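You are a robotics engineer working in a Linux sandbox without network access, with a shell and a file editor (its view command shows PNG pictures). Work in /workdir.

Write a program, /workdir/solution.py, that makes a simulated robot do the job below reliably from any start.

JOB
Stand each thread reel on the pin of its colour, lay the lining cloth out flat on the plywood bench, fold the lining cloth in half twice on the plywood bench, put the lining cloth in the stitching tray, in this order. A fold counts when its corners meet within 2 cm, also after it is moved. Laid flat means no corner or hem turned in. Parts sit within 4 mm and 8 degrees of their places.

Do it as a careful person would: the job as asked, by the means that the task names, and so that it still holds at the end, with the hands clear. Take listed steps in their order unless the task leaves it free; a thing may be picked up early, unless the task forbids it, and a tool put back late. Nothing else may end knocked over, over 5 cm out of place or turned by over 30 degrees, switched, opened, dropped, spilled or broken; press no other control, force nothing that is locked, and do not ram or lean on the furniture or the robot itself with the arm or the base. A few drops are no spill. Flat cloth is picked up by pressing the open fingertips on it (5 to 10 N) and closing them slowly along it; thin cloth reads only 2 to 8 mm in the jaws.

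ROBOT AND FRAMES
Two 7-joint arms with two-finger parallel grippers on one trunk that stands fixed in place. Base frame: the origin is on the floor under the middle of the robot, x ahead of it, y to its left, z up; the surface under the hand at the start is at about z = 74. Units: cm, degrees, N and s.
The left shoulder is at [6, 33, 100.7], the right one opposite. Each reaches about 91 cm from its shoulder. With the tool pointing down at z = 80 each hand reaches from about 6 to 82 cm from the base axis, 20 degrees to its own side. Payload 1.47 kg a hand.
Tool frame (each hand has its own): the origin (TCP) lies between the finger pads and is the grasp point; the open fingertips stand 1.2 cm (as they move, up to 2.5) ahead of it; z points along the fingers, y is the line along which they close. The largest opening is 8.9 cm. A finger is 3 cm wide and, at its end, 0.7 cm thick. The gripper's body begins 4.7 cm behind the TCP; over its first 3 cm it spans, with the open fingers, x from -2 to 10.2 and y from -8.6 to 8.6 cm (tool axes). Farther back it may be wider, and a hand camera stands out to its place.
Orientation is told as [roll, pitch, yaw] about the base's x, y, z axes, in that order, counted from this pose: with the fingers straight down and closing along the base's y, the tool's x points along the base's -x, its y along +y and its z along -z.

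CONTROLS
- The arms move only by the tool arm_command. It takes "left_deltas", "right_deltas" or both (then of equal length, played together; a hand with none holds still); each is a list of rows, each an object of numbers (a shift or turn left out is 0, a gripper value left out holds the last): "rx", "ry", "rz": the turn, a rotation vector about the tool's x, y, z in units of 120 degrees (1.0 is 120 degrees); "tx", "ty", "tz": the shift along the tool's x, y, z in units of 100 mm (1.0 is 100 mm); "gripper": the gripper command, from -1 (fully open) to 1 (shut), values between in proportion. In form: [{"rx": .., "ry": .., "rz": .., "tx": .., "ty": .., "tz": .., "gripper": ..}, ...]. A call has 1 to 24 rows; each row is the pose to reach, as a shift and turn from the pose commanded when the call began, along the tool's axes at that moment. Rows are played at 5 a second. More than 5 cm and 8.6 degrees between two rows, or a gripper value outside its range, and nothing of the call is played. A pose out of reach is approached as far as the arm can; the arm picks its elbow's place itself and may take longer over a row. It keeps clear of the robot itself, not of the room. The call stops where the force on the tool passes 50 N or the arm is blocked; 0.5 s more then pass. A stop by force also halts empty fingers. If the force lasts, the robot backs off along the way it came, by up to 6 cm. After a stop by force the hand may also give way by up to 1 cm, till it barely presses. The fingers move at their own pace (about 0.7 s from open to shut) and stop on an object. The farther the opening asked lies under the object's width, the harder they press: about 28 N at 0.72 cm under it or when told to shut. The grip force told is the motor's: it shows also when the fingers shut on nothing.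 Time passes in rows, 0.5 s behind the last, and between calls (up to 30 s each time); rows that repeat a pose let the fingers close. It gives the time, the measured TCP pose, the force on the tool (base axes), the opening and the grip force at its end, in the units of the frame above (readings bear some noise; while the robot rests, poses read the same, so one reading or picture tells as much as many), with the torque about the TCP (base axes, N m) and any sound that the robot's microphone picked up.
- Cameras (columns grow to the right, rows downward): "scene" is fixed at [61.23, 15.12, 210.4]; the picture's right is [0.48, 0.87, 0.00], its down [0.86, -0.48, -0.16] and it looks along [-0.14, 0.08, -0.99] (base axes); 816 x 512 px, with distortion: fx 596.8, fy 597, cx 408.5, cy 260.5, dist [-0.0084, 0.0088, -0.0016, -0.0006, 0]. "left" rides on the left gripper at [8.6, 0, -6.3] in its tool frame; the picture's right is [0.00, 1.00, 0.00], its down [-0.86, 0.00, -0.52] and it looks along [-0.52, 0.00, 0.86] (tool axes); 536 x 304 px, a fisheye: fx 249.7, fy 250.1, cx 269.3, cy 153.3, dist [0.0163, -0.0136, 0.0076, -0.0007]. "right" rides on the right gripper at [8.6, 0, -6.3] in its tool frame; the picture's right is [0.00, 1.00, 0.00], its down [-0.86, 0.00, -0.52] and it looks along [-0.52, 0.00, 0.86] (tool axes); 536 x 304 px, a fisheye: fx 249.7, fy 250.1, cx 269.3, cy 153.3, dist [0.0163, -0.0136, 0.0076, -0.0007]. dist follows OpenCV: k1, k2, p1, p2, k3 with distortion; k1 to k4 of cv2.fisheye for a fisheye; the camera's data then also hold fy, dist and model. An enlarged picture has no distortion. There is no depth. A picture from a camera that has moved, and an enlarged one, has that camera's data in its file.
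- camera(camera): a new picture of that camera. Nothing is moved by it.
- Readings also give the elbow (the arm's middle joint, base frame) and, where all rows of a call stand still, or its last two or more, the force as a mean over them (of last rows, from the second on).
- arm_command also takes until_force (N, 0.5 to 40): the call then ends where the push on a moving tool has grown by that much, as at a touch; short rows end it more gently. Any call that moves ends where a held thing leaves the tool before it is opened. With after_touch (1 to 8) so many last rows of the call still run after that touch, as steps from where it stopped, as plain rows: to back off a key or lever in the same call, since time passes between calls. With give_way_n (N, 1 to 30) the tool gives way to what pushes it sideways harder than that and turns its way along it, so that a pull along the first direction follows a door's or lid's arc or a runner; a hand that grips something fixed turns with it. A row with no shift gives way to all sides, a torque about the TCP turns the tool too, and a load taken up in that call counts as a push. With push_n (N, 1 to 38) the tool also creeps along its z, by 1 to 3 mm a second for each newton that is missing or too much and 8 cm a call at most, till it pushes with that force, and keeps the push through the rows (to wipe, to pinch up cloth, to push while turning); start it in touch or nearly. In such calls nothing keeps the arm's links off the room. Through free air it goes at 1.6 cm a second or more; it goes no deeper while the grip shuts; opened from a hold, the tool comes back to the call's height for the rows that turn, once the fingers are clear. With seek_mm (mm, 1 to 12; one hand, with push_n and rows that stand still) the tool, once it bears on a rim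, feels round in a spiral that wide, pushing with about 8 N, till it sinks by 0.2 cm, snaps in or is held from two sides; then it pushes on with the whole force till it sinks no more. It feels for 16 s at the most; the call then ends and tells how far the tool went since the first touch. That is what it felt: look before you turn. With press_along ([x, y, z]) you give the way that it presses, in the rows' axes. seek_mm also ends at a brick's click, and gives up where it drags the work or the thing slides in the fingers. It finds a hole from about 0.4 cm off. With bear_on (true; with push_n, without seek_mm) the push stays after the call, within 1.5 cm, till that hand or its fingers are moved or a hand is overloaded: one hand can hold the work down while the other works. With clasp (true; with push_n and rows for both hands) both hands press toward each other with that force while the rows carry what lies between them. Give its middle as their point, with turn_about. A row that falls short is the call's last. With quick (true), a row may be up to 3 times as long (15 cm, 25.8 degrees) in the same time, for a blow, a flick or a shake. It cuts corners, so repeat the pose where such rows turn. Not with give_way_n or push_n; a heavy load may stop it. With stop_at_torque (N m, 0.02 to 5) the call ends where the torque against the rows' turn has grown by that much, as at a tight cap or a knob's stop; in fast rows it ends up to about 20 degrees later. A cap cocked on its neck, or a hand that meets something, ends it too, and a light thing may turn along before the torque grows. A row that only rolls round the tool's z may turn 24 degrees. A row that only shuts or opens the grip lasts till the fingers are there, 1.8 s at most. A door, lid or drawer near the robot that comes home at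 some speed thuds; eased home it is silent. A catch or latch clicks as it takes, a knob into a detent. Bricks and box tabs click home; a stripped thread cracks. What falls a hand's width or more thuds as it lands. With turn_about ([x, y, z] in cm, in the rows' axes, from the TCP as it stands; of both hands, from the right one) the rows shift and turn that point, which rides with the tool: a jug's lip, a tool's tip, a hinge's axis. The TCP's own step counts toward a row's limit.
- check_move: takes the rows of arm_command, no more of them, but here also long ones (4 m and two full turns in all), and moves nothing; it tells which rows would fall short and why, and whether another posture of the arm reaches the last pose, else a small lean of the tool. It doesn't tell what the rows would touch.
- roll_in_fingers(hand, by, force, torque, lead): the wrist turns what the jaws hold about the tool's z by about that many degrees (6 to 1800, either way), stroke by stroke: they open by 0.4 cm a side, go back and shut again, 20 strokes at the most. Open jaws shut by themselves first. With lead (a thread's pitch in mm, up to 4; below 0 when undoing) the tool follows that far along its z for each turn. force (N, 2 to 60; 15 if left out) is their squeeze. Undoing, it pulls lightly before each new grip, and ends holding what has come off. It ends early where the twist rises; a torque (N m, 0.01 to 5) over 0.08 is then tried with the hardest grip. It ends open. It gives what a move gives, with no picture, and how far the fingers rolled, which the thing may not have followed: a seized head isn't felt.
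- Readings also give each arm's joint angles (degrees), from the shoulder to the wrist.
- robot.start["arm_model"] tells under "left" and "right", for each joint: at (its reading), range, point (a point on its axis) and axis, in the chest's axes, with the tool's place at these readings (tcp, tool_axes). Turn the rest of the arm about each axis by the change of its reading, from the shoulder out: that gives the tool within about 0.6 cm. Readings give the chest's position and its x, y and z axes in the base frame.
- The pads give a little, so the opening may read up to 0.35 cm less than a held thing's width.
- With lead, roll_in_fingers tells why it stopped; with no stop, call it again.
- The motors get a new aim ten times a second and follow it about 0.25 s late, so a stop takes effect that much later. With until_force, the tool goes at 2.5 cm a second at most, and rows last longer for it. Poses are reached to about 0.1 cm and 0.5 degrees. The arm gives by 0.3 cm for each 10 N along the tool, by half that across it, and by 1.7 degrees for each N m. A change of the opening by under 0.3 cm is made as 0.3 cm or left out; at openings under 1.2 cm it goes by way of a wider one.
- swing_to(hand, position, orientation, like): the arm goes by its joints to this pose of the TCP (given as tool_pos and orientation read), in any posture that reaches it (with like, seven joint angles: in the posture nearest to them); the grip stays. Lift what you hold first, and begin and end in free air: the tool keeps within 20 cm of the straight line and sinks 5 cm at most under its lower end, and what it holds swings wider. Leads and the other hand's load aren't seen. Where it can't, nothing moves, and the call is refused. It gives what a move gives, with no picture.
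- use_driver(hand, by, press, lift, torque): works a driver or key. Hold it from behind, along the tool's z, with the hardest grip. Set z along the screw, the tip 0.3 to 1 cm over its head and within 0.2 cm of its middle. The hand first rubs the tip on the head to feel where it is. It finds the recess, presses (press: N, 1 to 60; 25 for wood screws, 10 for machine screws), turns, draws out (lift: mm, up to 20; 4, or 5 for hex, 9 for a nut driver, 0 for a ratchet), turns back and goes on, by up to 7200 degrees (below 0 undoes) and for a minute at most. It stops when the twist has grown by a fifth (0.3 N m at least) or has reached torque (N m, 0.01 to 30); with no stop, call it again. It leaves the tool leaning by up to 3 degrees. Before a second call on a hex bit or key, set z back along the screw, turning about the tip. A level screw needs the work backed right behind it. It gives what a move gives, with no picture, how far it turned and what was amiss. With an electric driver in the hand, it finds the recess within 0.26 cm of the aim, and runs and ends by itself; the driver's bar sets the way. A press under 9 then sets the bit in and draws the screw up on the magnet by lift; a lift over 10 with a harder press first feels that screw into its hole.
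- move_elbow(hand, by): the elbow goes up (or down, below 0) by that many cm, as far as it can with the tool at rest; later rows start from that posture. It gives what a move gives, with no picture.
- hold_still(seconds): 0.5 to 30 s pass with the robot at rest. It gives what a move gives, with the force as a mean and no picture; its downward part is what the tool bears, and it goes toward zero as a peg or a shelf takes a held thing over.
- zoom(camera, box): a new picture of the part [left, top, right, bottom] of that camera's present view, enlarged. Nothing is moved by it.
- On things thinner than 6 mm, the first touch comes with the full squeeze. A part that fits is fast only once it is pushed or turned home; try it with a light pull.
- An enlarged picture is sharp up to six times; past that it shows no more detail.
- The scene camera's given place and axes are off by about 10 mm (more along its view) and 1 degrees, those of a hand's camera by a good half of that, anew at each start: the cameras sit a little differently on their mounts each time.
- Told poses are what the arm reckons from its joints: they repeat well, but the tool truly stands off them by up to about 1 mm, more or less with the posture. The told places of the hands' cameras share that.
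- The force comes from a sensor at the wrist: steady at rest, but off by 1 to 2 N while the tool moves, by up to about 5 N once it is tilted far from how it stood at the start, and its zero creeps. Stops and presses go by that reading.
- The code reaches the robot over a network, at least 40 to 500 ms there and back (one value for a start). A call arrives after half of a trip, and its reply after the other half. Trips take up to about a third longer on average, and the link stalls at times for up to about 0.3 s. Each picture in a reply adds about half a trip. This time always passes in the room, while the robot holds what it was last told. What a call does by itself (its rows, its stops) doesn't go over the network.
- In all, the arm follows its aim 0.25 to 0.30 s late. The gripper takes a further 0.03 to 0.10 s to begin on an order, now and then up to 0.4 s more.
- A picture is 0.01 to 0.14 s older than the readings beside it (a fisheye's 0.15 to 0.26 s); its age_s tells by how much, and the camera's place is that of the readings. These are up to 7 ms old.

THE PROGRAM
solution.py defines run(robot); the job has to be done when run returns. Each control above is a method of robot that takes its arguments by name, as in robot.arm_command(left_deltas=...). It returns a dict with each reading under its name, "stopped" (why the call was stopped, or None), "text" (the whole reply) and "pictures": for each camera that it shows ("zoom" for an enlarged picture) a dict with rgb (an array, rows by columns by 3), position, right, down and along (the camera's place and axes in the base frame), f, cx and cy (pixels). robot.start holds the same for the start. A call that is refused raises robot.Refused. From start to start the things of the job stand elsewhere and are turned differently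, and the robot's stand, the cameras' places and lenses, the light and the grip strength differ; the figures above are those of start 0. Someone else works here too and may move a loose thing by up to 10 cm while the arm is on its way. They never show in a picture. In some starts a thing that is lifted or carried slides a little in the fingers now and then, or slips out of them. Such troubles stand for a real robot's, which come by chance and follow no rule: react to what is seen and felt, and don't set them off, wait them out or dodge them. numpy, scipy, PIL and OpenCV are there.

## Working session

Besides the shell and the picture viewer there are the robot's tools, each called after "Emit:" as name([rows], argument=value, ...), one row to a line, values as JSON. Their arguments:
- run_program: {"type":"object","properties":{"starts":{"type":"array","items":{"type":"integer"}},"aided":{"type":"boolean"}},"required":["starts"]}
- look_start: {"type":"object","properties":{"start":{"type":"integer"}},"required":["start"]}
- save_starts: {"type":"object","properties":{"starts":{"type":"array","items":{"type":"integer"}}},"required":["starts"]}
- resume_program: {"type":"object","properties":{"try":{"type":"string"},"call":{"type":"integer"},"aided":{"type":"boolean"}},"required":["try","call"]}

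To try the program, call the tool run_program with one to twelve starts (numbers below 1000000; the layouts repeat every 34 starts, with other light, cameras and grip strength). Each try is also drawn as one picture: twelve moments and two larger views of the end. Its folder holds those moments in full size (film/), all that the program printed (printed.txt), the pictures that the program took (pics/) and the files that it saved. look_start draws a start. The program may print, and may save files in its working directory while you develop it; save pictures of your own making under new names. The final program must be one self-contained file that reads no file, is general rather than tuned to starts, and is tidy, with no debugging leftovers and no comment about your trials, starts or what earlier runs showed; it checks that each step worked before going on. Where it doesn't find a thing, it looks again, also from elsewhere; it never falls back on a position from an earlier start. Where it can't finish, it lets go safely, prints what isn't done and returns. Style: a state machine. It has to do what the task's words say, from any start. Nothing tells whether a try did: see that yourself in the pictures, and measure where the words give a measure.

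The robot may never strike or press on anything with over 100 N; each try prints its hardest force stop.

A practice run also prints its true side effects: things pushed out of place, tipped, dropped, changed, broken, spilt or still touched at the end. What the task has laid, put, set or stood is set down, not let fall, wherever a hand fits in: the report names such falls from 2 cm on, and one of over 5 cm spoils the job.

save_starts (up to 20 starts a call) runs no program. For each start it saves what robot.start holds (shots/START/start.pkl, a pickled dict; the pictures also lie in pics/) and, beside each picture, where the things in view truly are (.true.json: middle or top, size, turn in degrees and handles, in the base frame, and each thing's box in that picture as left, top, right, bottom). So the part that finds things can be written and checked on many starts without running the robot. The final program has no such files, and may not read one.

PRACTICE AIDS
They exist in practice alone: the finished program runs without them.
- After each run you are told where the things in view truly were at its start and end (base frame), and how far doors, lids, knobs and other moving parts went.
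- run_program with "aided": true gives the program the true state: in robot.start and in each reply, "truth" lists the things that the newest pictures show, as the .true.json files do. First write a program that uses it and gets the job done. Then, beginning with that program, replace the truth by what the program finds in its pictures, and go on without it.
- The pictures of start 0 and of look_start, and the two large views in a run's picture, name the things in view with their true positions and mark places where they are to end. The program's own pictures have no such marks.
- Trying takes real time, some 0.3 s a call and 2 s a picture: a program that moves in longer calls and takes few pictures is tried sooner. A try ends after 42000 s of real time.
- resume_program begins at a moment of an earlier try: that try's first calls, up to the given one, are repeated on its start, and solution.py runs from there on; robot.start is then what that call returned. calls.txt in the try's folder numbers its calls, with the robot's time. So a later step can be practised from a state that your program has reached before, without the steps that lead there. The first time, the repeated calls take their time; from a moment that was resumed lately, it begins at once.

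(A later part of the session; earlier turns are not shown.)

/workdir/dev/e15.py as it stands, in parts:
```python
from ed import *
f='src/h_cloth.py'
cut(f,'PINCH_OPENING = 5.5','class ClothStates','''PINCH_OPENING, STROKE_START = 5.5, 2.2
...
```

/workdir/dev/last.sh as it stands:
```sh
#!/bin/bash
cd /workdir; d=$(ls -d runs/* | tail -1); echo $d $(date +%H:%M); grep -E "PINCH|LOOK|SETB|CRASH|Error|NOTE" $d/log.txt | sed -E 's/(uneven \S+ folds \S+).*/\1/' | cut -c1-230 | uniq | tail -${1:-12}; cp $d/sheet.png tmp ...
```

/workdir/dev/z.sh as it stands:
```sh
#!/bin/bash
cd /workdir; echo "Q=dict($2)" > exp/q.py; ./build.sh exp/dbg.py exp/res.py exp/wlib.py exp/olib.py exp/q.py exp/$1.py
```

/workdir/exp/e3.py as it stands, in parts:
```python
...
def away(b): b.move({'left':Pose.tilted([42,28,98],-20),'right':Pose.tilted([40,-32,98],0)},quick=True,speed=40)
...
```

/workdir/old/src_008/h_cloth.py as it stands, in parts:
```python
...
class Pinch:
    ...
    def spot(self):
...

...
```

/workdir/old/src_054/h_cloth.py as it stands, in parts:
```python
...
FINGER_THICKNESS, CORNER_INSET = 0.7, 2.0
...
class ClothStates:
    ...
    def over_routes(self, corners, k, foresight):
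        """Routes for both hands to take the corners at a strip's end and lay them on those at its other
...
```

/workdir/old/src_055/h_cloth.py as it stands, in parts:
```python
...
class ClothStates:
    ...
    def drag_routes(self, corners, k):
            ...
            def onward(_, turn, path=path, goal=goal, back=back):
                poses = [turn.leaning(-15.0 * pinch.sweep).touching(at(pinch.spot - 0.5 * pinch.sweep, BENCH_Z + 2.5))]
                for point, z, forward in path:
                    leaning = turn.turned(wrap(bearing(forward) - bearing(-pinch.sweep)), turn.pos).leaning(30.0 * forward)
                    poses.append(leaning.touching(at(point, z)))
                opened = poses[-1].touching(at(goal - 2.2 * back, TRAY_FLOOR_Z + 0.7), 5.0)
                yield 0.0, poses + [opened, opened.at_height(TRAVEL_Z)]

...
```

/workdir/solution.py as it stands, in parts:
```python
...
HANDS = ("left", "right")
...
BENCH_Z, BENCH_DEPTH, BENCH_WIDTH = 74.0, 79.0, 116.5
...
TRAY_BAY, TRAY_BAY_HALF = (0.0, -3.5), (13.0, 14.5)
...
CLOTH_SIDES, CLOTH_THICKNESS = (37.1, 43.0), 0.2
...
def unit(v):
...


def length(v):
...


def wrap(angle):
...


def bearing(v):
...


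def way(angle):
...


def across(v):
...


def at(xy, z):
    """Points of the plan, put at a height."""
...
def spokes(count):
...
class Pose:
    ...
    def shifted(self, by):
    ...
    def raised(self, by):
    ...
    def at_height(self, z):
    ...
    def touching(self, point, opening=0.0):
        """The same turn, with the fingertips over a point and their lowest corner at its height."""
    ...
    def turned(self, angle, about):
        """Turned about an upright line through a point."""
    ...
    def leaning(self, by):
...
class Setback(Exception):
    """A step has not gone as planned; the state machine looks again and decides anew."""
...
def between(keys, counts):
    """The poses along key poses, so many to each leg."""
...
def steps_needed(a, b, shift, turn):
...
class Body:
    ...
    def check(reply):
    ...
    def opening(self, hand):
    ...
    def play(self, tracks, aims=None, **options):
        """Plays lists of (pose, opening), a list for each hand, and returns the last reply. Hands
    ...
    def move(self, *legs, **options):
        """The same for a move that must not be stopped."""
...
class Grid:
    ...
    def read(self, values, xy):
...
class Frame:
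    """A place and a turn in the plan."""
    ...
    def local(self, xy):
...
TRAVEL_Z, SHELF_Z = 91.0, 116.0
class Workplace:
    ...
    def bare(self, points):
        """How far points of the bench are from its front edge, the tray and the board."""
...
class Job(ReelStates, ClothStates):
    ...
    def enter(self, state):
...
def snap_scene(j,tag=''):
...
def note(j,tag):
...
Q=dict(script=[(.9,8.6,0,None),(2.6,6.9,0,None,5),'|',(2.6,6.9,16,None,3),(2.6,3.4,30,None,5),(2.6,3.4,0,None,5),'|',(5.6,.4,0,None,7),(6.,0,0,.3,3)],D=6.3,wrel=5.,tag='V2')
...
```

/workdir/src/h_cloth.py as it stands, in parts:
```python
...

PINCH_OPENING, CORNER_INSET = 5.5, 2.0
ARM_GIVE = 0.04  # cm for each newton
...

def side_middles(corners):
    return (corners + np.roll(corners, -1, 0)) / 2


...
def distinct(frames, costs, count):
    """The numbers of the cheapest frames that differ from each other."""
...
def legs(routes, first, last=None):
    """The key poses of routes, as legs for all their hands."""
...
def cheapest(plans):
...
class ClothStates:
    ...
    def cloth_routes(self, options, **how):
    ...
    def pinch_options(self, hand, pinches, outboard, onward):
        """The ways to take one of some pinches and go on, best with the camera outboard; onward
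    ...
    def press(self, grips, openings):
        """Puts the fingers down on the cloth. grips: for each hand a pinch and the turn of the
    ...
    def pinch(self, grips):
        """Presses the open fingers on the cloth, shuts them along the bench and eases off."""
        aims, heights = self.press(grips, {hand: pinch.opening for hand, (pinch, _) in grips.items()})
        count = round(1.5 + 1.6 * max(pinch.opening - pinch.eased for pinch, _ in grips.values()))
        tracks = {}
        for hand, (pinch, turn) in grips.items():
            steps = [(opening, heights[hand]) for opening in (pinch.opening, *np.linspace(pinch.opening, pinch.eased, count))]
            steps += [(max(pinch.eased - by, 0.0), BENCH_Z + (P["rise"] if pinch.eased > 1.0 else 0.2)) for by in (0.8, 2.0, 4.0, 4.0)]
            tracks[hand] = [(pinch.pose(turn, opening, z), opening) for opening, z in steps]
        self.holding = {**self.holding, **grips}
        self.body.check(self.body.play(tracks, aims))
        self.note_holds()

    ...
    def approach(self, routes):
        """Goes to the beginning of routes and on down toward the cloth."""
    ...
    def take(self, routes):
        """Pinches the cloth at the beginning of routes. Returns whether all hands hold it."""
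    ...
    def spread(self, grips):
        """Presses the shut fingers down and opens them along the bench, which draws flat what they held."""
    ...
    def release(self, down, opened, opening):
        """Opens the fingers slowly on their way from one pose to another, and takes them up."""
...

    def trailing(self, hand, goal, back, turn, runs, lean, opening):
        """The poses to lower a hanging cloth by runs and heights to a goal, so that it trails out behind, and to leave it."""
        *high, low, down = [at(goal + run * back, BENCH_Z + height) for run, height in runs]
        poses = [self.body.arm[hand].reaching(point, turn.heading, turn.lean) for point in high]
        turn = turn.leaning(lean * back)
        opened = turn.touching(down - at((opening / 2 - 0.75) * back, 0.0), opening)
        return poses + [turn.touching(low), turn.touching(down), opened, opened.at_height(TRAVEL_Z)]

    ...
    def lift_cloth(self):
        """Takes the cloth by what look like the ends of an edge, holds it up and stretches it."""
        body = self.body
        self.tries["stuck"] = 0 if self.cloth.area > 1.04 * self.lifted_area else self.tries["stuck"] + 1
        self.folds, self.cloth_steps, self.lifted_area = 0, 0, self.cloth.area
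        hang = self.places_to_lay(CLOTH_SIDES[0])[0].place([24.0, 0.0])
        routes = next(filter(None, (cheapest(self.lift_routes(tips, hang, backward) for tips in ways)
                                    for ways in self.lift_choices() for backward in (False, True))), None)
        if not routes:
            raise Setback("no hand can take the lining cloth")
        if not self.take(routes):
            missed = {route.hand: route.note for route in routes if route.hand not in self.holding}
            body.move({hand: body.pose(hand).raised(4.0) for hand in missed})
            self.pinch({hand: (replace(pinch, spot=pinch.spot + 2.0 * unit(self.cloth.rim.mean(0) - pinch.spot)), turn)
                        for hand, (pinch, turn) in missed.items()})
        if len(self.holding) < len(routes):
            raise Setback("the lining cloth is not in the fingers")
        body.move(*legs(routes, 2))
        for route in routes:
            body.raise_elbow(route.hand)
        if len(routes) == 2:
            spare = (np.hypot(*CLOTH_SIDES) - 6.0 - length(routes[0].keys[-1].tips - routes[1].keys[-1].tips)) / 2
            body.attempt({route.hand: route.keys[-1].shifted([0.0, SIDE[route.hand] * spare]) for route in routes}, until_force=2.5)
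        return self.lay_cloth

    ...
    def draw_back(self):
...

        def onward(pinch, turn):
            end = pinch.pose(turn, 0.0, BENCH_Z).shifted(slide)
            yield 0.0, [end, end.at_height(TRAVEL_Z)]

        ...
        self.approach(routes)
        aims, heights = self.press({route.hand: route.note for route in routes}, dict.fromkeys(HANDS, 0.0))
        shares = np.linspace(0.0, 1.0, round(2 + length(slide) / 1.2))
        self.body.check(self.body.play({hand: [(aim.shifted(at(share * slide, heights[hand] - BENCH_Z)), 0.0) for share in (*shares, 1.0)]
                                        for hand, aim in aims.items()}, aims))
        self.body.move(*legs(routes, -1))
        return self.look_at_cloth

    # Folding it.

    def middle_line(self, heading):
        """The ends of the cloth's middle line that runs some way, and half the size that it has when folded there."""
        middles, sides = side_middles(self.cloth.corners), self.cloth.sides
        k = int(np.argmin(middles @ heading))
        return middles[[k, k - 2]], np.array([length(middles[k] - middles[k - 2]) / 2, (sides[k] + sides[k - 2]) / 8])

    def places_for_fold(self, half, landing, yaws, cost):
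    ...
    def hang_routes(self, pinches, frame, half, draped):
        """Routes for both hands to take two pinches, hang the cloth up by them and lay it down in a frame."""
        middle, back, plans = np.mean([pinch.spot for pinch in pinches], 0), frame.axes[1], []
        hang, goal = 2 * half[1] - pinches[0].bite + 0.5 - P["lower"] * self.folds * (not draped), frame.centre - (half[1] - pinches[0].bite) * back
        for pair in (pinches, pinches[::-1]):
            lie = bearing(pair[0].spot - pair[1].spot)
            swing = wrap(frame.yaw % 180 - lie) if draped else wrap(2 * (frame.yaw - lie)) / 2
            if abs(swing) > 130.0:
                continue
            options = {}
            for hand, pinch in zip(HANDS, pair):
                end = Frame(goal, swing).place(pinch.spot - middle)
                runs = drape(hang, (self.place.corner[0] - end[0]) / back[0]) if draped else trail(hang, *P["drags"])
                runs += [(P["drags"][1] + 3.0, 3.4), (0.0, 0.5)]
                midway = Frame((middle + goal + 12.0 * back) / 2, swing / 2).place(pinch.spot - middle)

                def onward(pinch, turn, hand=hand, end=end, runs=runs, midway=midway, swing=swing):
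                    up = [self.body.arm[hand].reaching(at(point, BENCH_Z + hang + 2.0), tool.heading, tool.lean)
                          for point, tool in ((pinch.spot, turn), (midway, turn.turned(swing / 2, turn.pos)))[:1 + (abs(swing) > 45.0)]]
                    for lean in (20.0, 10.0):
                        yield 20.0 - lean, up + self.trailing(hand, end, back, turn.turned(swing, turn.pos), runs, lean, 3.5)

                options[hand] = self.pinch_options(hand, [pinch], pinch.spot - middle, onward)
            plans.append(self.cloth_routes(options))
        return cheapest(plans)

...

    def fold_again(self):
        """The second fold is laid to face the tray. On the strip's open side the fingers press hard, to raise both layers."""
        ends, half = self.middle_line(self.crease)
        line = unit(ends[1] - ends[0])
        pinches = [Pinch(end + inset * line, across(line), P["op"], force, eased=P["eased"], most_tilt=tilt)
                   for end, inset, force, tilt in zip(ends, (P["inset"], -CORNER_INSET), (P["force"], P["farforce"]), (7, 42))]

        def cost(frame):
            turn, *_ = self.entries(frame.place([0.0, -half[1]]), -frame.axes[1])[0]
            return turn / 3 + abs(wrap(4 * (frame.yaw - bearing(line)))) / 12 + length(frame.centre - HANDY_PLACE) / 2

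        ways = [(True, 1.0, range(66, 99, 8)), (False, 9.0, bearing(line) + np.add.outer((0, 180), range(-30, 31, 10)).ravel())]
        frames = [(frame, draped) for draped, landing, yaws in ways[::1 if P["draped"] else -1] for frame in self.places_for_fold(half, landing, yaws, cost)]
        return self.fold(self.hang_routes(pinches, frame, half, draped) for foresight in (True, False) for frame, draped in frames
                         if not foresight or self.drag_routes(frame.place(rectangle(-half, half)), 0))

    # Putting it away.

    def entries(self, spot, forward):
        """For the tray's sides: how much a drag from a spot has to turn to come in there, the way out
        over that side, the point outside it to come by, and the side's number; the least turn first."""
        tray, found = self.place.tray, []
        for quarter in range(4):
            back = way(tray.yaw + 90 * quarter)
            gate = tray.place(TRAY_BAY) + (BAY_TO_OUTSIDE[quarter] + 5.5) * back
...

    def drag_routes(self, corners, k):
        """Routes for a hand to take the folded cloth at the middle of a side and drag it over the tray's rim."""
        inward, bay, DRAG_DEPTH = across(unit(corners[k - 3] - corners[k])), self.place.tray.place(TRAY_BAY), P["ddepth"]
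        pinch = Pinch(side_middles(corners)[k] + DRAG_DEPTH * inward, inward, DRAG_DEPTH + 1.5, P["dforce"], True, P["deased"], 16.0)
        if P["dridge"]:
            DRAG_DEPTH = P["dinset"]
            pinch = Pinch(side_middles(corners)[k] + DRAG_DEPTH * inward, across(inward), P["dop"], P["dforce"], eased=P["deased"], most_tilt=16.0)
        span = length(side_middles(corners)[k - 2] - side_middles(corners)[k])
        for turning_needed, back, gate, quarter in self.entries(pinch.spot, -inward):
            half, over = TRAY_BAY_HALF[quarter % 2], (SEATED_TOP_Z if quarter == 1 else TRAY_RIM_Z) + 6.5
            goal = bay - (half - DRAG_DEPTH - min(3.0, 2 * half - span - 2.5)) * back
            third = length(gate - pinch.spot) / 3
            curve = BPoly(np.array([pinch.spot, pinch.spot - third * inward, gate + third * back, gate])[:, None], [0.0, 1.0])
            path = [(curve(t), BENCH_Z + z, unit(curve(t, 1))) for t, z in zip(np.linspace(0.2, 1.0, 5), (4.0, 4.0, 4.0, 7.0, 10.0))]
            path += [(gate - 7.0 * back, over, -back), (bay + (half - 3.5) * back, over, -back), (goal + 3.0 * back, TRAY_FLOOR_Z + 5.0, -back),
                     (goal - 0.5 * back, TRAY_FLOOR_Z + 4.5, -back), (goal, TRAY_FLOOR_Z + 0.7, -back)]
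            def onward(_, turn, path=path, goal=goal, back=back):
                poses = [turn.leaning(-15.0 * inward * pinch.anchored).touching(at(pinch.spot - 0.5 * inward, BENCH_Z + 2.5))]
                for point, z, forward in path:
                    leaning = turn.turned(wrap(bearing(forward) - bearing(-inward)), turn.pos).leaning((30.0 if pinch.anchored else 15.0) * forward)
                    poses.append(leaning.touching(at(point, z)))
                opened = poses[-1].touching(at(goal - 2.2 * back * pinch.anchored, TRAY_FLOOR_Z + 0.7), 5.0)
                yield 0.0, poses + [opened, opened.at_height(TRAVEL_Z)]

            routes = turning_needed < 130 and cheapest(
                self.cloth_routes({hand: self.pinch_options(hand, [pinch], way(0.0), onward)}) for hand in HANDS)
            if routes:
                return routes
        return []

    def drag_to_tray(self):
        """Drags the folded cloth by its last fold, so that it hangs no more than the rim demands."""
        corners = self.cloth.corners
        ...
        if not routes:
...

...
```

```bash
cd /workdir && sed -n 1,110p src/b_arm.py | cut -c1-200; grep -n "def " src/b_arm.py | tail -15; cat src/f_world.py | cut -c1-200 | sed -n 1,250p
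```

```text
# ---------------------------------------------------------------- arm model

# The stretched right arm, seen from its shoulder; the left one is its mirror image.
JOINT_POINTS = np.array([[0, 0, 0], [0, 0, 0], [0, 0, 29.3], [5.25, 0, 29.3],
                         [-2.5, 0, 63.55], [-2.5, 0, 63.55], [-10.1, 0, 73.25]])
TCP_POINT = np.array([-10.1, 0, 88.25])
JOINT_LOW = np.array([-168, -62, -80, 22, -168, -88, -168])
JOINT_HIGH = np.array([168, 112, 80, 172, 168, 170, 168])
# Balls that cover the links: link, middle, radius.
ARM_BALLS = np.array([
    [0, 0, 0, -14, 6.5], [0, 0, 0, -6, 6.5], [1, 0, 6, 0, 7], [1, 0, 5, 9, 6], [1, 0, 0, 17, 6], [2, 2, 1, 24, 6], [2, 5.25, 2, 29.3, 6],
    [3, 5.25, -7, 29.3, 6], [3, 1, -7, 34, 5.5], [3, -2.5, -4, 38, 5.5], [3, -2.5, 0, 42, 5.5],
    [4, -2.5, 0, 48, 5], [4, -2.5, -3.5, 54, 4], [4, -2.5, -6, 59, 4], [4, -2.5, -5, 63.55, 5],
    [5, -2.5, 0, 63.55, 5], [5, -2.5, 5, 63.55, 5], [5, -10.1, 4, 63.55, 5], [5, -10.1, 0, 64.5, 5],
    [5, -10.1, 0, 70, 5]])
UPPER_ARM = 10  # so many of them reach to just past the elbow
# Balls that cover the gripper and its camera, in the tool's frame.
HAND_BALLS = np.array([
    [0, 0, -13, 4.2], [0, 2.6, -9.5, 3], [0, -2.6, -9.5, 3], [0, 0, -6.7, 2.2],
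    [5.5, 0, -12, 1.8], [8.8, 0, -10, 1.8], [9.0, 1.0, -7.0, 2.2], [9.0, -1.0, -7.0, 2.2], [-4, 0, -13, 3.2]])
# The same for a finger: x, out from its pad, back from its tip, radius.
FINGER_BALLS = np.array([
    [1.05, 0.35, 0.5, 0.55], [-1.05, 0.35, 0.5, 0.55], [0, 0.35, 0.5, 0.55],
    [0.9, 0.6, 1.9, 0.75], [-0.9, 0.6, 1.9, 0.75], [0.7, 0.9, 3.4, 1.0], [-0.7, 0.9, 3.4, 1.0],
    [0, 1.3, 4.9, 1.5], [0.9, 2.6, 6.2, 1.6], [-0.9, 2.6, 6.2, 1.6]])


@dataclass(frozen=True)
class Pose:
    """A tool pose. heading: the bearing of the camera's side with the fingers down.
    lean: the way in which the fingers are then tipped, as long as the angle in degrees."""
    pos: np.ndarray
    heading: float
    lean: tuple = (0.0, 0.0)

    @cached_property
    def axes(self):
        c, s = way(self.heading)
        upright = np.array([[c, s, 0.0], [s, -c, 0.0], [0.0, 0.0, -1.0]])
        return turning([self.lean[1], -self.lean[0], 0.0]) @ upright

    @staticmethod
    def tilted(pos, heading, tilt=0.0):
        return Pose(np.asarray(pos, float), heading, tuple(tilt * way(heading)))

    @staticmethod
    def from_axes(pos, axes):
        lean = unit(axes[:2, 2]) * math.degrees(math.acos(np.clip(-axes[2, 2], -1, 1)))
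        return Pose(np.asarray(pos, float), bearing(axes[:, 0] @ turning([lean[1], -lean[0], 0.0])), tuple(lean))

    def to(self, pos):
        return replace(self, pos=np.asarray(pos, float))

    def shifted(self, by):
        by = np.asarray(by, float)
        return self.to(self.pos + (by if len(by) == 3 else at(by, 0.0)))

    def raised(self, by):
        return self.shifted(by * UP)

    def at_height(self, z):
        return self.to(at(self.pos, z))

    def touching(self, point, opening=0.0):
        """The same turn, with the fingertips over a point and their lowest corner at its height."""
        x, y, z = self.axes.T
        return self.to(point + (1.5 * abs(x[2]) + (opening / 2 + 0.7) * abs(y[2])) * UP - tip_ahead(opening) * z)

    def turned(self, angle, about):
        """Turned about an upright line through a point."""
        turn = turning(angle * UP)
        return Pose(about + turn @ (self.pos - about), self.heading + angle, tuple(turn[:2, :2] @ self.lean))

    def leaning(self, by):
        return replace(self, lean=tuple(np.add(self.lean, by)))

    @property
    def tips(self):
        return self.pos + tip_ahead(0.0) * self.axes[:, 2]

    def is_near(self, other):
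        return length(self.pos - other.pos) < 1.0 and np.abs(self.axes - other.axes).max() < 0.2

    def blend(self, other, t):
        lean = np.array(self.lean) * (1 - t) + np.array(other.lean) * t
        return Pose(self.pos * (1 - t) + other.pos * t,
                    self.heading * (1 - t) + other.heading * t, tuple(lean))


def tip_ahead(opening):
    """How far the fingertips stand ahead of the TCP; they swing on links of 5.5 cm."""
    return np.sqrt(5.5 ** 2 - (np.asarray(opening) / 2 - 0.9) ** 2) - 3.0


class Arm:
    """Kinematics of one arm, for many postures (rows of joint angles) at once."""

    def __init__(self, hand, chest):
        self.side = SIDE[hand]
        self.shoulder = np.asarray(chest) + [6.0, 33.0 * self.side, 0.0]

    def outward(self, pos):
        return bearing(np.asarray(pos)[:2] - self.shoulder[:2])

    def unwound(self, pose, roll=0.0):
        """The same pose, with its heading within half a turn of where a roll of the wrist points."""
        near = self.outward(pose.pos) + self.side * roll
        return replace(pose, heading=near + wrap(pose.heading - near))
86:    def blend(self, other, t):
92:def tip_ahead(opening):
100:    def __init__(self, hand, chest):
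104:    def outward(self, pos):
107:    def unwound(self, pose, roll=0.0):
112:    def links(self, joints):
133:    def tool(turns, places):
136:    def step_toward(self, joints, pos, axes, swivel=None):
155:    def wrist(self, pos, axes):
163:    def reaching(self, point, heading, lean=(0.0, 0.0)):
172:    def solve(self, poses, swivel=0.0):
191:    def follow(self, joints, paths):
204:    def in_range(joints):
210:    def balls(self, joints, opening):
220:def hand_balls(pos, axes, opening):


# ---------------------------------------------------------------- the workplace

HAND_CAMERA, HAND_CAMERA_AIM = np.array([8.6, 0.0, -6.3]), unit([-0.42, 0.0, 0.91])
TRAVEL_Z, SHELF_Z = 91.0, 116.0


class Workplace:
    """What is known of the bench and the things on it, and the ways to look at them."""

    def __init__(self, body):
        self.body = body
        pictures = body.robot.start["pictures"]
        self.cameras = {name: Camera(name, pictures[name]) for name in ("scene", *HANDS)}
        self.first_views = [self.view(name, pictures[name]) for name in self.cameras]
        self.corner = find_bench(self.first_views)
        self.doubt = 2.0
        self.tray = self.board = None
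        self.standing, self.seated, self.heap = {}, set(), []
        self.parkings = {}

    @property
    def bounds(self):
        return self.corner, self.corner + [BENCH_DEPTH, BENCH_WIDTH]

    def pin(self, colour):
        return self.tray.place(PINS[COLOURS.index(colour)])

    def seat(self, colour):
        """Where the top of a reel is on its pin."""
        return at(self.pin(colour), SEATED_TOP_Z)

    def reel_tops(self, but=None):
        tops = {**self.standing, **{colour: self.seat(colour) for colour in self.seated}}
        return [top for colour, top in tops.items() if colour != but]

    def ground(self, xy):
        """The height of what a reel stands on at a place."""
        if (np.abs(self.tray.local(xy)) < TRAY_HALF).all():
            return DISC_Z if self.tray.local(xy)[1] > PIN_ROW - 3.4 else TRAY_FLOOR_Z
        on_board = self.board and (np.abs(self.board.local(xy)) < BOARD_HALF).all()
        return BENCH_Z + BOARD_THICKNESS if on_board else BENCH_Z

    def furniture(self):
        """The walls along the bench's left and far edges, the shelf on struts over its far right
        corner, the robot's own stand and all that is behind it."""
        (_, right), (far, left) = self.bounds
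        return [block((50.0, left + 50.3), (200.0, 50.0), rounding=self.doubt),
                block((far + 50.0, 0.0), (50.0, 200.0), rounding=self.doubt),
                block((far, right), (28.5, 35.0), 130.0, 113.5, rounding=self.doubt),
                *[block((far, right + aside), (out, 1.0), 130.0, low, rounding=self.doubt)
                  for aside in (3.2, 31.7) for out, low in ((8.0, 103.0), (15.0, 107.0), (22.0, 110.5))],
                block((4.0, 0.0), (11.5, 48.0), BENCH_Z + 1.0),
                block((-5.0, 0.0), rounding=3.0),
                block((-67.0, 0.0), (50.0, 200.0))]

    def blocks(self, but=None):
        """All that the hands must keep off, but for one reel."""
        blocks = self.furniture() + self.heap
        blocks += [block(top, top=top[2], rounding=REEL_RADIUS) for top in self.reel_tops(but)]
        blocks += [block(pin, top=PIN_TOP_Z, rounding=0.3) for pin in self.tray.place(PINS)] + self.board_blocks()
        x, y = np.subtract(TRAY_HALF, 0.5)
        for middle, half in (((x, 0), (0, y)), ((-x, 0), (0, y)), ((0, -y), (x, 0)), ((0, y), (x, 0))):
            blocks.append(block(self.tray.place(middle), half, TRAY_RIM_Z, yaw=self.tray.yaw, rounding=0.5))
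        return blocks + [block(self.pin("white"), (x, 3.4), DISC_Z, yaw=self.tray.yaw)]

    def board_blocks(self):
        board = self.board
        return [block(board.centre, BOARD_HALF, BENCH_Z + BOARD_THICKNESS, yaw=board.yaw)] if board else []

    def bare(self, points):
        """How far points of the bench are from its front edge, the tray and the board."""
        blocks = [block(self.tray.centre, TRAY_HALF, yaw=self.tray.yaw, rounding=0.5), *self.board_blocks()]
        return np.minimum(gaps(at(points, BENCH_Z / 2), blocks), points[..., 0] - self.corner[0])

    def in_tray(self, points):
        return (np.abs(self.tray.local(points) - TRAY_BAY) < np.add(TRAY_BAY_HALF, 0.5)).all()

    def overall(self, height=86.0):
        """The furniture, and a layer over the whole bench that covers whatever may be on it."""
        return self.furniture() + [block(np.mean(self.bounds, 0), (BENCH_DEPTH / 2, BENCH_WIDTH / 2), height)]

    def go(self, route):
        self.body.travel(route, self.overall())

    def view(self, name, picture):
        body = self.body
        arms = [body.arm[h].balls(body.joints(h)[None], body.opening(h)) for h in HANDS]
        return View(self.cameras[name], picture, [ball for middles, radii in arms for ball in zip(middles[0], radii)])

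    def look(self, name):
        return self.view(name, self.body.call("camera", camera=name)["pictures"][name])

    def look_closer(self, points):
        """An enlarged picture of the scene that covers some points."""
        whole = self.first_views[0]
        pixels = whole.pixels(points, anywhere=True).reshape(-1, 2)
        low = np.clip(pixels.min(0), 0, whole.size - 60)
        box = [int(v) for v in (*low, *np.clip(pixels.max(0), low + 60, whole.size))]
        return self.view("scene", self.body.call("zoom", camera="scene", box=box)["pictures"]["zoom"])

    def nearer_hand(self, point):
        return min(HANDS, key=lambda hand: length(point[:2] - self.body.arm[hand].shoulder[:2]))

    def look_at(self, hand, target, turn=0.0, tilt=25.0, distance=28.0):
        """Points a hand's camera at a target, as nearly from the asked side as the arm can."""
        outward = self.body.arm[hand].outward(target)
        options = []
        for t, lean, far in itertools.product(range(-100, 101, 20), (0, 12, 25, 40, 55), (0, 5, 12)):
            pose = Pose.tilted(target, outward + t, lean)
            pose = pose.shifted(-pose.axes @ (HAND_CAMERA + (distance + far) * HAND_CAMERA_AIM))
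            behind = max(0.0, self.corner[0] - pose.pos[0])
            options.append((abs(t - turn) + abs(lean - tilt) + 4 * far + 10 * behind, [pose]))
        self.go(self.body.best_route(hand, options, MAX_OPENING, self.overall()))
        return self.look(hand)

    def parking(self, hand):
        """A place on a hand's own side, out of the other's way and the scene camera's view."""
        if (hand, self.doubt) not in self.parkings:
            arm, options = self.body.arm[hand], []
            for facing, reach, z in itertools.product(range(-20, 61, 10), (25, 30, 36), (95, 101)):
                pos = at(arm.shoulder[:2] + reach * way(SIDE[hand] * facing), z)
                options.append((2 * abs(reach - 30) - z / 3 - facing, [Pose.tilted(pos, SIDE[hand] * (facing - 15))]))
            lane = Grid(self.corner + [2.0, 20.0], self.corner + [50.0, 97.0], 1.5).points(BENCH_Z)

            def price(route):
                middles, radii = arm.balls(route.postures, PINCH_OPENING)
                view = View(self.cameras["scene"], self.first_views[0].picture, zip(middles[0], radii))
                return route.price + 3 * view.hidden(lane).sum()

            routes = self.body.routes(hand, options, MAX_OPENING, self.overall())
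            self.parkings[hand, self.doubt] = min(routes, key=lambda route: (route.room < 0, price(route)))
        return self.parkings[hand, self.doubt]

    def park(self, hand):
        route = self.parking(hand)
        if length(self.body.pose(hand).pos - route.keys[0].pos) > 1.0:
            self.go(route)

    def loose_tops(self, view, reach=200.0):
        """The reel tops over the bench in a view but for those at the pins, which a pin on a pale disc may feign."""
        low, high = np.clip(view.position[:2] + [[-reach], [reach]], *self.bounds)
        pins = self.tray.place(PINS)
        return [(top, colour) for top, colour in find_reel_tops(view, low - 1.0, high + 1.0)
                if length(pins - view.slid(top, DISC_Z)[:2]).min() > DISC_RADIUS
                and length(pins - view.slid(top, SEATED_TOP_Z)[:2]).min() > REEL_RADIUS]

    def calibrate(self, views):
        """Adjusts the cameras and the places of tray and reels till all their lines of sight meet."""
        tops = [(view, top, colour) for view in views for top, colour in self.loose_tops(view)]
        named = [(top, colour) for view, top, colour in tops if colour and length(top - view.position) < 70.0]
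        reels = {colour: np.median([top for top, c in named if c == colour], 0) for _, colour in named}
        sightings = []
        for view in views:
            tray = find_tray(view, self.tray.centre - 30.0, self.tray.centre + 30.0)
            seen = {COLOURS.index(colour): disc for colour, disc in (find_discs(view, tray) if tray else {}).items()}
            for k, guess in enumerate(reels.values(), len(PINS)):
                near = min((top for v, top, _ in tops if v is view), key=lambda t: length(t - guess), default=guess + 9)
                if length(near - guess) < (4.5 if view.camera.name == "scene" else 3.0):
                    seen[k] = near
            if seen:
                sightings.append((view, list(seen), view.pixels(list(seen.values()), anywhere=True)))
        doubts = np.concatenate([camera.doubt for camera in self.cameras.values()])

        def misses(unknowns, heights, height_doubt, tolerance):
            errors, tray, places = np.split(unknowns, [len(doubts), len(doubts) + 3])
            for camera, error in zip(self.cameras.values(), errors.reshape(3, -1)):
                camera.error = error
            self.tray, self.standing = Frame(tray[:2], tray[2]), dict(zip(reels, places.reshape(-1, 3)))
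            marks = np.vstack([at(self.tray.place(PINS), DISC_Z), places.reshape(-1, 3)])
            off = np.vstack([view.pixels(marks[seen], anywhere=True) - pixels for view, seen, pixels in sightings]) / 0.5
            off /= np.sqrt(1 + length(off) / tolerance + (length(off) / (3 * tolerance)) ** 2)[:, None]
            return np.concatenate([errors / doubts, (places[2::3] - heights) / height_doubt, off.ravel()])

        unknowns = np.concatenate([0 * doubts, self.tray.centre, [self.tray.yaw], *reels.values()])
        for height_doubt, tolerance in ((0.5, 20.0), (0.03, 3.0)):
            heights = np.array([self.ground(self.standing.get(c, reels[c])) + REEL_HEIGHT for c in reels])
            unknowns = least_squares(misses, unknowns, args=(heights, height_doubt, tolerance), max_nfev=10).x
            misses(unknowns, heights, height_doubt, tolerance)
            self.board = find_board([v for v in views if v.camera.name != "right"], *self.bounds, self.tray)
        self.corner, self.doubt = find_bench(self.first_views + views[-1:]), 0.0

    def fit_tray(self, middles):
        """Moves the tray so that its pins are under the middles of their colours."""
        if middles:
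            own = np.array([PINS[COLOURS.index(colour)] for colour in middles])
            seen = np.array(list(middles.values()))[:, :2]
            yaw = bearing((own[:, 0] - own[:, 0].mean()) @ seen) if len(middles) > 2 else self.tray.yaw
            self.tray = Frame(seen.mean(0) - Frame(np.zeros(2), yaw).place(own.mean(0)), yaw)

    def note_tray(self, view):
        """Brings the tray's place up to date. Returns the free discs and the seated tops that show."""
        def marks(tray):
            tops = find_seated(view, tray)
            discs = {c: middle for c, middle in find_discs(view, tray).items() if c not in self.seated | set(tops)}
            return len(discs) + len(tops), tray, discs, tops

        found = marks(self.tray)
        if found[0] < 3:
            middle = self.pin("white")
            rough = find_tray(view, middle - 28.0, middle + 28.0, self.seated, self.tray.yaw + np.arange(-60, 61, 2))
            found = max(found, marks(rough or self.tray), key=lambda option: option[0])
        _, self.tray, discs, tops = found
        self.fit_tray({**discs, **tops})
        return discs, tops

    def note_reels(self, view):
        """Brings the places of the standing reels in a hand's view up to date. Returns their colours."""
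        seen = set()
        for top, colour in self.loose_tops(view, 26.0):
            z = self.ground(top) + REEL_HEIGHT
            if gaps(at(top, BENCH_Z), self.heap) > 2.0 or top[2] < z + 0.7:
                top = view.slid(top, z)
            lost = set(COLOURS) - self.seated - set(self.standing)
            known = [c for c, old in self.standing.items() if length((top - old)[:2]) < 2.4]
            if known and colour not in lost:
                colour = known[0]
            elif len(lost) == 1 and not colour:
                colour, = lost
            if colour and colour not in self.seated | seen:
                self.standing = {c: old for c, old in self.standing.items() if c not in known} | {colour: top}
                seen.add(colour)
        return seen

    def note_heap(self, view):
        """Covers the cloth with blocks that grow higher toward its middle."""
        grid = Grid(*self.bounds, 0.5)
        inside = ndimage.distance_transform_edt(largest_patch(cloth_share(view.tones_at(grid.points(76.0))) > 0.5))
        cells = np.argwhere(inside[::7, ::7] > 1) * 7
        self.heap = [block(grid.place(cell), top=min(83.0, 77.5 + 0.6 * inside[tuple(cell)]), rounding=2.0)
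                     for cell in cells]

    def cloth_outline(self):
        """The cloth as the scene camera sees it, or a hand's where the shelf is in the way."""
        for hand in HANDS:
            self.park(hand)
        grid = Grid(self.bounds[0] - 4.0, self.bounds[1], 0.5)
        points = grid.points(BENCH_Z)
        scene = self.look("scene")
        self.note_tray(scene)
        points = points[largest_patch(cloth_share(scene.tones_at(points)) > 0.5)]
        if not len(points):
            raise Setback("the lining cloth is not to be seen")
        around, middle = points[::5, None] + at(4.0 * spokes(8), 0.0), points.mean(0)
        z = self.ground(middle) + CLOTH_THICKNESS
        if self.in_tray(middle) and gaps(scene.slid(around, SHELF_Z), self.furniture()).min() < 0:
            bay = at(self.tray.place(TRAY_BAY), z)
            return Outline(self.look_at(self.nearer_hand(bay), bay, tilt=12.0, distance=38.0), bay - 26.0, bay + 26.0, z)
        return Outline(self.look_closer(around), points.min(0) - 4.0, points.max(0) + 4.0, z)
```

Emit:
resume_program(try="035_start54", call=214, aided=true)

```text
start 54: the program ran to its end; ended at 515 s after 25 calls; force stops 0; side effects: none; picture: runs/064_start54/film.png
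truly, at the start (base frame, cm): stitching tray middle [53.5, -31.5, 76.7], turned -107.0 degrees; thread reel middle [48.2, 25.4, 76.8], turned 66.0 degrees; thread reel middle [65.4, 40.9, 76.8], turned 28.0 degrees; thread reel middle [46.1, 39.0, 77.7], turned -103.0 degrees; thread reel middle [52.1, 37.6, 77.7], turned -103.0 degrees; thread reel middle [55.7, 26.3, 76.8], turned 60.0 degrees; lining cloth middle [50.4, 6.6, 76.1], its own corners [[56.4, 12.8, 74.1], [61.0, 2.3, 74.1], [47.2, -4.9, 74.1], [38.3, 17.3, 74.1]], 28% lying open; plywood bench top [64.5, 0.7, 74.0], turned -90.0 degrees; stitching tray top [50.1, -30.4, 74.5], turned -107.0 degrees; reel board middle [46.1, 39.0, 74.4], turned -103.0 degrees
truly, at the end (base frame, cm): stitching tray middle [53.5, -31.5, 76.7], turned -107.0 degrees; thread reel middle [55.7, 44.8, 76.8], turned 81.0 degrees; thread reel middle [65.4, 40.9, 76.8], turned 28.0 degrees; thread reel middle [46.1, 39.0, 77.7], turned -103.0 degrees; thread reel middle [52.1, 37.6, 77.7], turned -103.0 degrees; thread reel middle [51.9, 49.4, 76.8], turned 87.0 degrees; lining cloth middle [46.8, 16.3, 74.7], its own corners [[37.5, 28.5, 74.1], [37.8, -1.4, 74.5], [39.9, 17.0, 74.3], [37.4, 28.1, 74.1]], 33% lying open; plywood bench top [64.5, 0.7, 74.0], turned -90.0 degrees; stitching tray top [50.1, -30.4, 74.5], turned -107.0 degrees; reel board middle [46.1, 39.0, 74.4], turned -103.0 degrees
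```

```bash
cd /workdir && cp -r src old/src_056 && cat dev/ed.py && python - <<'EOF'
import re
p='src/h_cloth.py'; s=open(p).read()
def sub(a,b,new):
    global s
    i=s.index(a); j=s.index(b,i); s=s[:i]+new+s[j:]
def rep(a,b):
    global s
    assert s.count(a)==1,(a,s.count(a)); s=s.replace(a,b)
sub('PINCH_OPENING, CORNER_INSET','def side_middles','''PINCH_OPENING, CORNER_INSET, FINGER_THICKNESS = 5.5, 2.0, 0.7
ARM_GIVE = 0.04  # cm for each newton
TOUCH = 15.0  # N, ends a move that meets something unforeseen
TWO_LAYERS = 0.33  # the least opening of fingers that hold a ridge of two layers
CLOTH_AREA = CLOTH_SIDES[0] * CLOTH_SIDES[1]
HANDY_PLACE = (43.0, 0.0)  # where both hands work best side by side or one behind the other
P = dict(drags=(4.0, 5.0), stagger=0.5, depth=4.0, height=2.5, slack=0.8, gates=(0.9, 1.3, 1.3, 2.0),
         odepth=4.4, oforce=20.0, ostep=0.17, oshort=0.7, oaside=0.0, ddepth=6.5, dforce=20.0, dstep=0.25, sforce=8.0, sopen=8.0, straight=40.0)


@dataclass(frozen=True)
class Pinch:
    """Both fingers pressed on the cloth, to meet at a spot. They move evenly, or one is the anchor
    on the spot, higher by a step, while the other sweeps toward it."""
    spot: np.ndarray
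    sweep: np.ndarray
    opening: float
    force: float = 10.0
    anchored: bool = False
    step: float = 0.0
    most_tilt: float = 42.0

    def pose(self, turn, opening, z):
        cant = math.degrees(math.asin(self.step / (max(opening, 2.0) + 2 * FINGER_THICKNESS)))
        return turn.leaning(cant * self.sweep).touching(at(self.spot - self.anchored * opening / 2 * self.sweep, z), opening)

    @staticmethod
    def at_side(corners, k, depth, force, step):
        """The pinch that sweeps up all layers of a folded cloth at the middle of a side."""
        inward = across(unit(corners[k - 3] - corners[k]))
        return Pinch(side_middles(corners)[k] + depth * inward, inward, depth + 1.5, force, True, step, 16.0)


''')
sub('        count = round(1.5 + 1.6','        self.holding = {**self.holding, **grips}','''        count = round(3.0 + 1.4 * max(pinch.opening for pinch, _ in grips.values()))
        tracks = {}
        for hand, (pinch, turn) in grips.items():
            steps = [(opening, heights[hand]) for opening in (pinch.opening, *np.linspace(pinch.opening, 0.5, count))]
            tracks[hand] = [(pinch.pose(turn, opening, z), opening) for opening, z in steps + [(0.0, BENCH_Z + 0.2)] * 4]
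''')
rep('''    def trailing(self, hand, goal''','''    def slide_options(self, hand, pinches, shift, swing=0.0):
        """The ways to press on the cloth and slide it along the bench, turning it about the hand."""
        def onward(pinch, turn):
            for angle in {swing, swing - math.copysign(360.0, swing) * (abs(swing) > 120.0)}:
                end = pinch.pose(turn, pinch.opening, BENCH_Z).turned(angle, at(pinch.spot, BENCH_Z)).shifted(shift)
                yield abs(angle) / 20, [end, end.at_height(TRAVEL_Z)]

        return self.pinch_options(hand, pinches, way(0.0), onward)

    def slide(self, routes):
        self.approach(routes)
        aims, heights = self.press({route.hand: route.note for route in routes}, {route.hand: route.note[0].opening for route in routes})
        count = 2 + max(steps_needed(*route.keys[1:3], 1.2, 7.0) for route in routes)
        tracks = {route.hand: [(pose.raised(heights[route.hand] - BENCH_Z), None) for pose in between([route.keys[k] for k in (1, 1, 2, 2)], (1, count, 2))]
                  for route in routes}
        self.body.check(self.body.play(tracks, aims))
        self.body.move(*legs(routes, -1))

    def trailing(self, hand, goal''')
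sub('''        def onward(pinch, turn):
            end = pinch.pose(turn, 0.0, BENCH_Z).shifted(slide)''','    # Folding it.','''        spots = [corner + 4.5 * inward - 3.0 * outward for corner, inward in zip(corners[[k - 3, k]], (-along, along))]
        both = {hand: [Pinch(spot, sweep, 0.0, 7.0) for sweep in (along, outward)] for hand, spot in zip(HANDS, spots)}
        single = [{hand: [Pinch(np.mean(spots, 0) - inset * outward, along, 8.0)]} for inset in (0.0, 5.0) for hand in HANDS]
        routes = next(filter(None, (self.cloth_routes({hand: self.slide_options(hand, pinches, slide) for hand, pinches in grips.items()})
                                    for grips in (both, *single))), None)
        if not routes:
            return self.lift_cloth
        self.slide(routes)
        return self.look_at_cloth

''')
rep('''        hang, goal = 2 * half[1] - pinches[0].bite + 0.5 - P["lower"] * self.folds * (not draped), frame.centre - (half[1] - pinches[0].bite) * back
''','''        bite = pinches[0].opening / 2
        hang, goal = 2 * half[1] - bite + 0.5, frame.centre - (half[1] - bite) * back
''')
sub('    def fold_again(self):','    # Putting it away.','''    def over_routes(self, corners, k):
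        """Routes for a hand to take the middle of a strip's end and lay it on the other end."""
        pinch, far = Pinch.at_side(corners, k, P["odepth"], P["oforce"], P["ostep"]), across(unit(corners[k - 2] - corners[k - 1]))
        goal = side_middles(corners)[k - 2] - (P["odepth"] - P["oshort"]) * far
        ahead = unit(goal - pinch.spot)

        def onward(_, turn):
            end = turn.turned(wrap(bearing(far) - bearing(pinch.sweep)), turn.pos)
            opened = end.touching(at(goal, BENCH_Z + 0.7), 3.0)
            yield 0.0, [turn.touching(at(pinch.spot + 0.5 * ahead, BENCH_Z + 2.5)), turn.touching(at(pinch.spot + 8.0 * ahead, BENCH_Z + 10.0)),
                        end.touching(at(goal - 12.0 * ahead, BENCH_Z + 10.0)), end.touching(at(goal - 2.3 * ahead, BENCH_Z + 3.5)),
                        end.touching(at(goal, BENCH_Z + 0.7)), opened, opened.at_height(TRAVEL_Z)]

        return cheapest(self.cloth_routes({hand: self.pinch_options(hand, [pinch], way(0.0), onward)}) for hand in HANDS)

    def fold_again(self):
        """The second fold: the end nearer to the tray is laid on the other, so that the fold faces
        the tray. If only the top layer comes up there, the other end is tried."""
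        corners, sides = self.cloth.corners, self.cloth.sides
        short = int(np.argmin(sides[:2] + sides[2:]))
        ends = sorted((short, short + 2), key=lambda k: length(side_middles(corners)[k] - self.place.tray.centre), reverse=self.tries["pinches"] % 2 == 1)
        routes = next(filter(None, (self.over_routes(corners, k) for k in ends)), None)
        self.tries["pinches"] += 1
        if not routes or self.tries["pinches"] > 4:
            return self.lift_cloth
        route, = routes
        if not self.take(routes) or self.body.opening(route.hand) < TWO_LAYERS:
            self.spread({route.hand: route.note})
            return self.look_at_cloth
        self.folds, self.crease, self.tries["pinches"] = 2, -route.note[0].sweep, 0
        up, *over, down, opened, _ = legs(routes, 2)
        self.body.move({**up, "speed": 6.0}, *over, speed=12.0)
        self.body.move(down, until_force=TOUCH)
        self.release(down, opened, 3.0)
        return self.look_at_cloth

''')
sub('    def drag_routes(self, corners, k):','        span = length(side_middles(corners)[k - 2]','''    def drag_routes(self, corners, k, most_turn):
        """Routes for a hand to take the folded cloth at the middle of a side and drag it over the tray's rim."""
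        DRAG_DEPTH = P["ddepth"]
        pinch, bay = Pinch.at_side(corners, k, DRAG_DEPTH, P["dforce"], P["dstep"]), self.place.tray.place(TRAY_BAY)
        inward = pinch.sweep
''')
rep('-15.0 * inward * pinch.anchored','-15.0 * inward')
rep('(30.0 if pinch.anchored else 15.0) * forward','30.0 * forward')
rep('goal - 2.2 * back * pinch.anchored','goal - 2.2 * back')
rep('turning_needed < 130 and','turning_needed < most_turn and')
sub('    def drag_to_tray(self):','        if not self.take(routes):\n            raise Setback("the lining cloth is not in the fingers")\n        up, *along','''    def turn_routes(self, corners, k):
        """Routes for a hand to slide the folded cloth to a place from which a side of it faces the tray, and the way it faces then."""
        middle, place = corners.mean(0), self.place
        facing = bearing(side_middles(corners)[k] - middle)
        frames = [Frame(middle + [ahead, aside], yaw) for ahead in np.arange(-12.0, 13.0, 3.0) for aside in np.arange(-18.0, 19.0, 3.0) for yaw in range(-180, 180, 10)]
        own = Frame(middle, facing).local(corners)
        free = {id(frame): place.bare(frame.centre + length(own).max() * spokes(16)).min() for frame in frames[::36]}
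        frames = [(frame, free[id(frames[n - n % 36])]) for n, frame in enumerate(frames)]
        costs = [8 * max(2.0 - room, 0.0) + self.entries(frame.centre, way(frame.yaw))[0][0] / 3 + length(frame.centre - middle) / 3 for frame, room in frames]
        frames = [frame for frame, _ in frames]
        for frame in (frames[n] for n in distinct(frames, costs, 10)):
            pinches = [Pinch(middle, way(facing + turn), P["sopen"], P["sforce"], most_tilt=16.0) for turn in (0.0, 90.0)]
            routes = self.drag_routes(frame.place(own), k, 130.0) and cheapest(
                self.cloth_routes({hand: self.slide_options(hand, pinches, frame.centre - middle, wrap(frame.yaw - facing))}) for hand in HANDS)
            if routes:
                return routes, way(frame.yaw)
        return [], self.crease

    def drag_to_tray(self):
        """Drags the folded cloth by its last fold, so that it hangs no more than the rim demands. It
        is first slid round if that fold doesn't face the tray."""
        corners = self.cloth.corners
        k = int(np.argmax(side_middles(corners) @ self.crease))
        routes = self.drag_routes(corners, k, 130.0 if self.tries["turns"] else P["straight"])
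        if not routes and self.tries["turns"] < 2:
            self.tries["turns"] += 1
            routes, self.crease = self.turn_routes(corners, k)
            if routes:
                self.slide(routes)
            return self.look_at_cloth
        if not routes:
            return self.lift_cloth
''')
rep('''        self.folds, self.cloth_steps, self.lifted_area = 0, 0, self.cloth.area
''','''        self.folds, self.cloth_steps, self.lifted_area = 0, 0, self.cloth.area
        self.tries["turns"] = self.tries["pinches"] = 0
''')
open(p,'w').write(s)
EOF
grep -n "class Frame" -A22 src/*.py | cut -c1-160
cat > exp/v1.py <<'EOF'
def step(j,state,tag):
    nxt=j.enter(state); return nxt
def look(j,tag):
    nxt=j.enter(j.look_at_cloth); note(j,tag); snap_scene(j,tag); return nxt
def experiment(name,j):
    j.folds=1; j.place.seated=set(); P.update(Q); P['gates']=(.9,2.,3.,3.)
    nxt=look(j,'strip'); j.tries['pinches']=Q.get('first',0)
    for n in range(5):
        if nxt is None or nxt==j.lift_cloth: break
        tag=nxt.__name__; j.enter(nxt); nxt=look(j,tag)
EOF
dev/z.sh v1 "first=1" && python -c "import ast;ast.parse(open('/workdir/solution.py').read())"
```

```text
def sub(f,a,b,c=1):
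    f='/workdir/'+f; s=open(f).read(); assert a in s,(f,a); open(f,'w').write(s.replace(a,b,c))
def cut(f,a,b,new):
    f='/workdir/'+f; s=open(f).read(); i=s.index(a); j=s.index(b,i) if b else len(s); open(f,'w').write(s[:i]+new+s[j:])
src/e_find.py:25:class Frame:
src/e_find.py-26-    """A place and a turn in the plan."""
src/e_find.py-27-    centre: np.ndarray
src/e_find.py-28-    yaw: float
src/e_find.py-29-
src/e_find.py-30-    @property
src/e_find.py-31-    def axes(self):
src/e_find.py-32-        return np.array([way(self.yaw), across(way(self.yaw))])
src/e_find.py-33-
src/e_find.py-34-    def place(self, local):
src/e_find.py-35-        return self.centre + np.asarray(local, float) @ self.axes
src/e_find.py-36-
src/e_find.py-37-    def local(self, xy):
src/e_find.py-38-        return (np.asarray(xy, float)[..., :2] - self.centre) @ self.axes.T
src/e_find.py-39-
src/e_find.py-40-
src/e_find.py-41-def find_bench(views):
src/e_find.py-42-    """The bench's front and left edges: the best place for its outline around bare wood."""
src/e_find.py-43-    grid = Grid((0.0, -90.0), (125.0, 110.0), 0.5)
src/e_find.py-44-    depth, width = round(BENCH_DEPTH / grid.cell), round(BENCH_WIDTH / grid.cell)
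src/e_find.py-45-    score = 0.0
src/e_find.py-46-    for view in views:
src/e_find.py-47-        seen = cv2.GaussianBlur(view.tones_at(grid.points(BENCH_Z)), (3, 3), 0)
```

Emit:
resume_program(try="035_start54", call=214, aided=true)

```text
start 54: the program ran to its end; ended at 566 s after 48 calls; force stops 0; side effects: none; picture: runs/065_start54/film.png
truly, at the start (base frame, cm): stitching tray middle [53.5, -31.5, 76.7], turned -107.0 degrees; thread reel middle [48.2, 25.4, 76.8], turned 66.0 degrees; thread reel middle [65.4, 40.9, 76.8], turned 28.0 degrees; thread reel middle [46.1, 39.0, 77.7], turned -103.0 degrees; thread reel middle [52.1, 37.6, 77.7], turned -103.0 degrees; thread reel middle [55.7, 26.3, 76.8], turned 60.0 degrees; lining cloth middle [50.4, 6.6, 76.1], its own corners [[56.4, 12.8, 74.1], [61.0, 2.3, 74.1], [47.2, -4.9, 74.1], [38.3, 17.3, 74.1]], 28% lying open; plywood bench top [64.5, 0.7, 74.0], turned -90.0 degrees; stitching tray top [50.1, -30.4, 74.5], turned -107.0 degrees; reel board middle [46.1, 39.0, 74.4], turned -103.0 degrees
truly, at the end (base frame, cm): stitching tray middle [53.5, -31.5, 76.7], turned -107.0 degrees; thread reel middle [55.7, 44.8, 76.8], turned 81.0 degrees; thread reel middle [65.4, 40.9, 76.8], turned 28.0 degrees; thread reel middle [46.1, 39.0, 77.7], turned -103.0 degrees; thread reel middle [52.1, 37.6, 77.7], turned -103.0 degrees; thread reel middle [51.9, 49.4, 76.8], turned 87.0 degrees; lining cloth middle [50.1, -32.9, 75.0], its own corners [[60.6, -26.1, 75.0], [62.8, -28.0, 74.7], [62.8, -27.9, 74.8], [62.8, -27.7, 75.3]], 25% lying open; plywood bench top [64.5, 0.7, 74.0], turned -90.0 degrees; stitching tray top [50.1, -30.4, 74.5], turned -107.0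 degrees; reel board middle [46.1, 39.0, 74.4], turned -103.0 degrees
```

```bash
cd /workdir && dev/last.sh 30; cp $(ls -d runs/* | tail -1)/sheet.png tmp/a.png
```

```text
runs/065_start54 21:50
  LOOK #2 area 825 sides [37.82 21.77 37.41 21.72] uneven 0.3 folds 1
NOTE strip S 37.9 37.5,29.1,74.1 37.3,-8.7,74.1 37.4,-8.8,74.1 37.4,28.7,74.1 74.5 [3.46, 3.52]
  PINCH left spot [48.09 24.57] in -91 ridge False open 5.9 F 20.0 h-1 lean [ 0. -0.] -> w 0.45
  LOOK #16 area 416 sides [19.27 21.48 18.64 21.98] uneven 0.3 folds 2
NOTE fold_again S 1.2 37.6,-8.9,74.8 37.2,-8.1,74.1 37.3,-8.2,74.1 37.5,-9.2,74.4 75.8 [3.01, 3.52]
  LOOK #28 area 403 sides [21.62 18.6  21.64 18.91] uneven 1.7 folds 2
NOTE drag_to_tray S 7.2 73.2,2.8,74.2 74.7,-4.2,74.1 74.8,-4.1,74.1 75.4,-3.2,74.6 76.8 [3.01, 7.97]
  PINCH right spot [59.12 -2.1 ] in 47 ridge False open 8.0 F 20.0 h-43 lean [ 0. -0.] -> w 0.64
  LOOK #43 area 397 sides [21.22 18.27 21.7  18.34] uneven 0.6 folds 3
NOTE drag_to_tray S 2.9 60.6,-26.1,75.0 62.8,-28.0,74.7 62.8,-27.9,74.8 62.8,-27.7,75.3 77.5 [3.01, 4.99]
```

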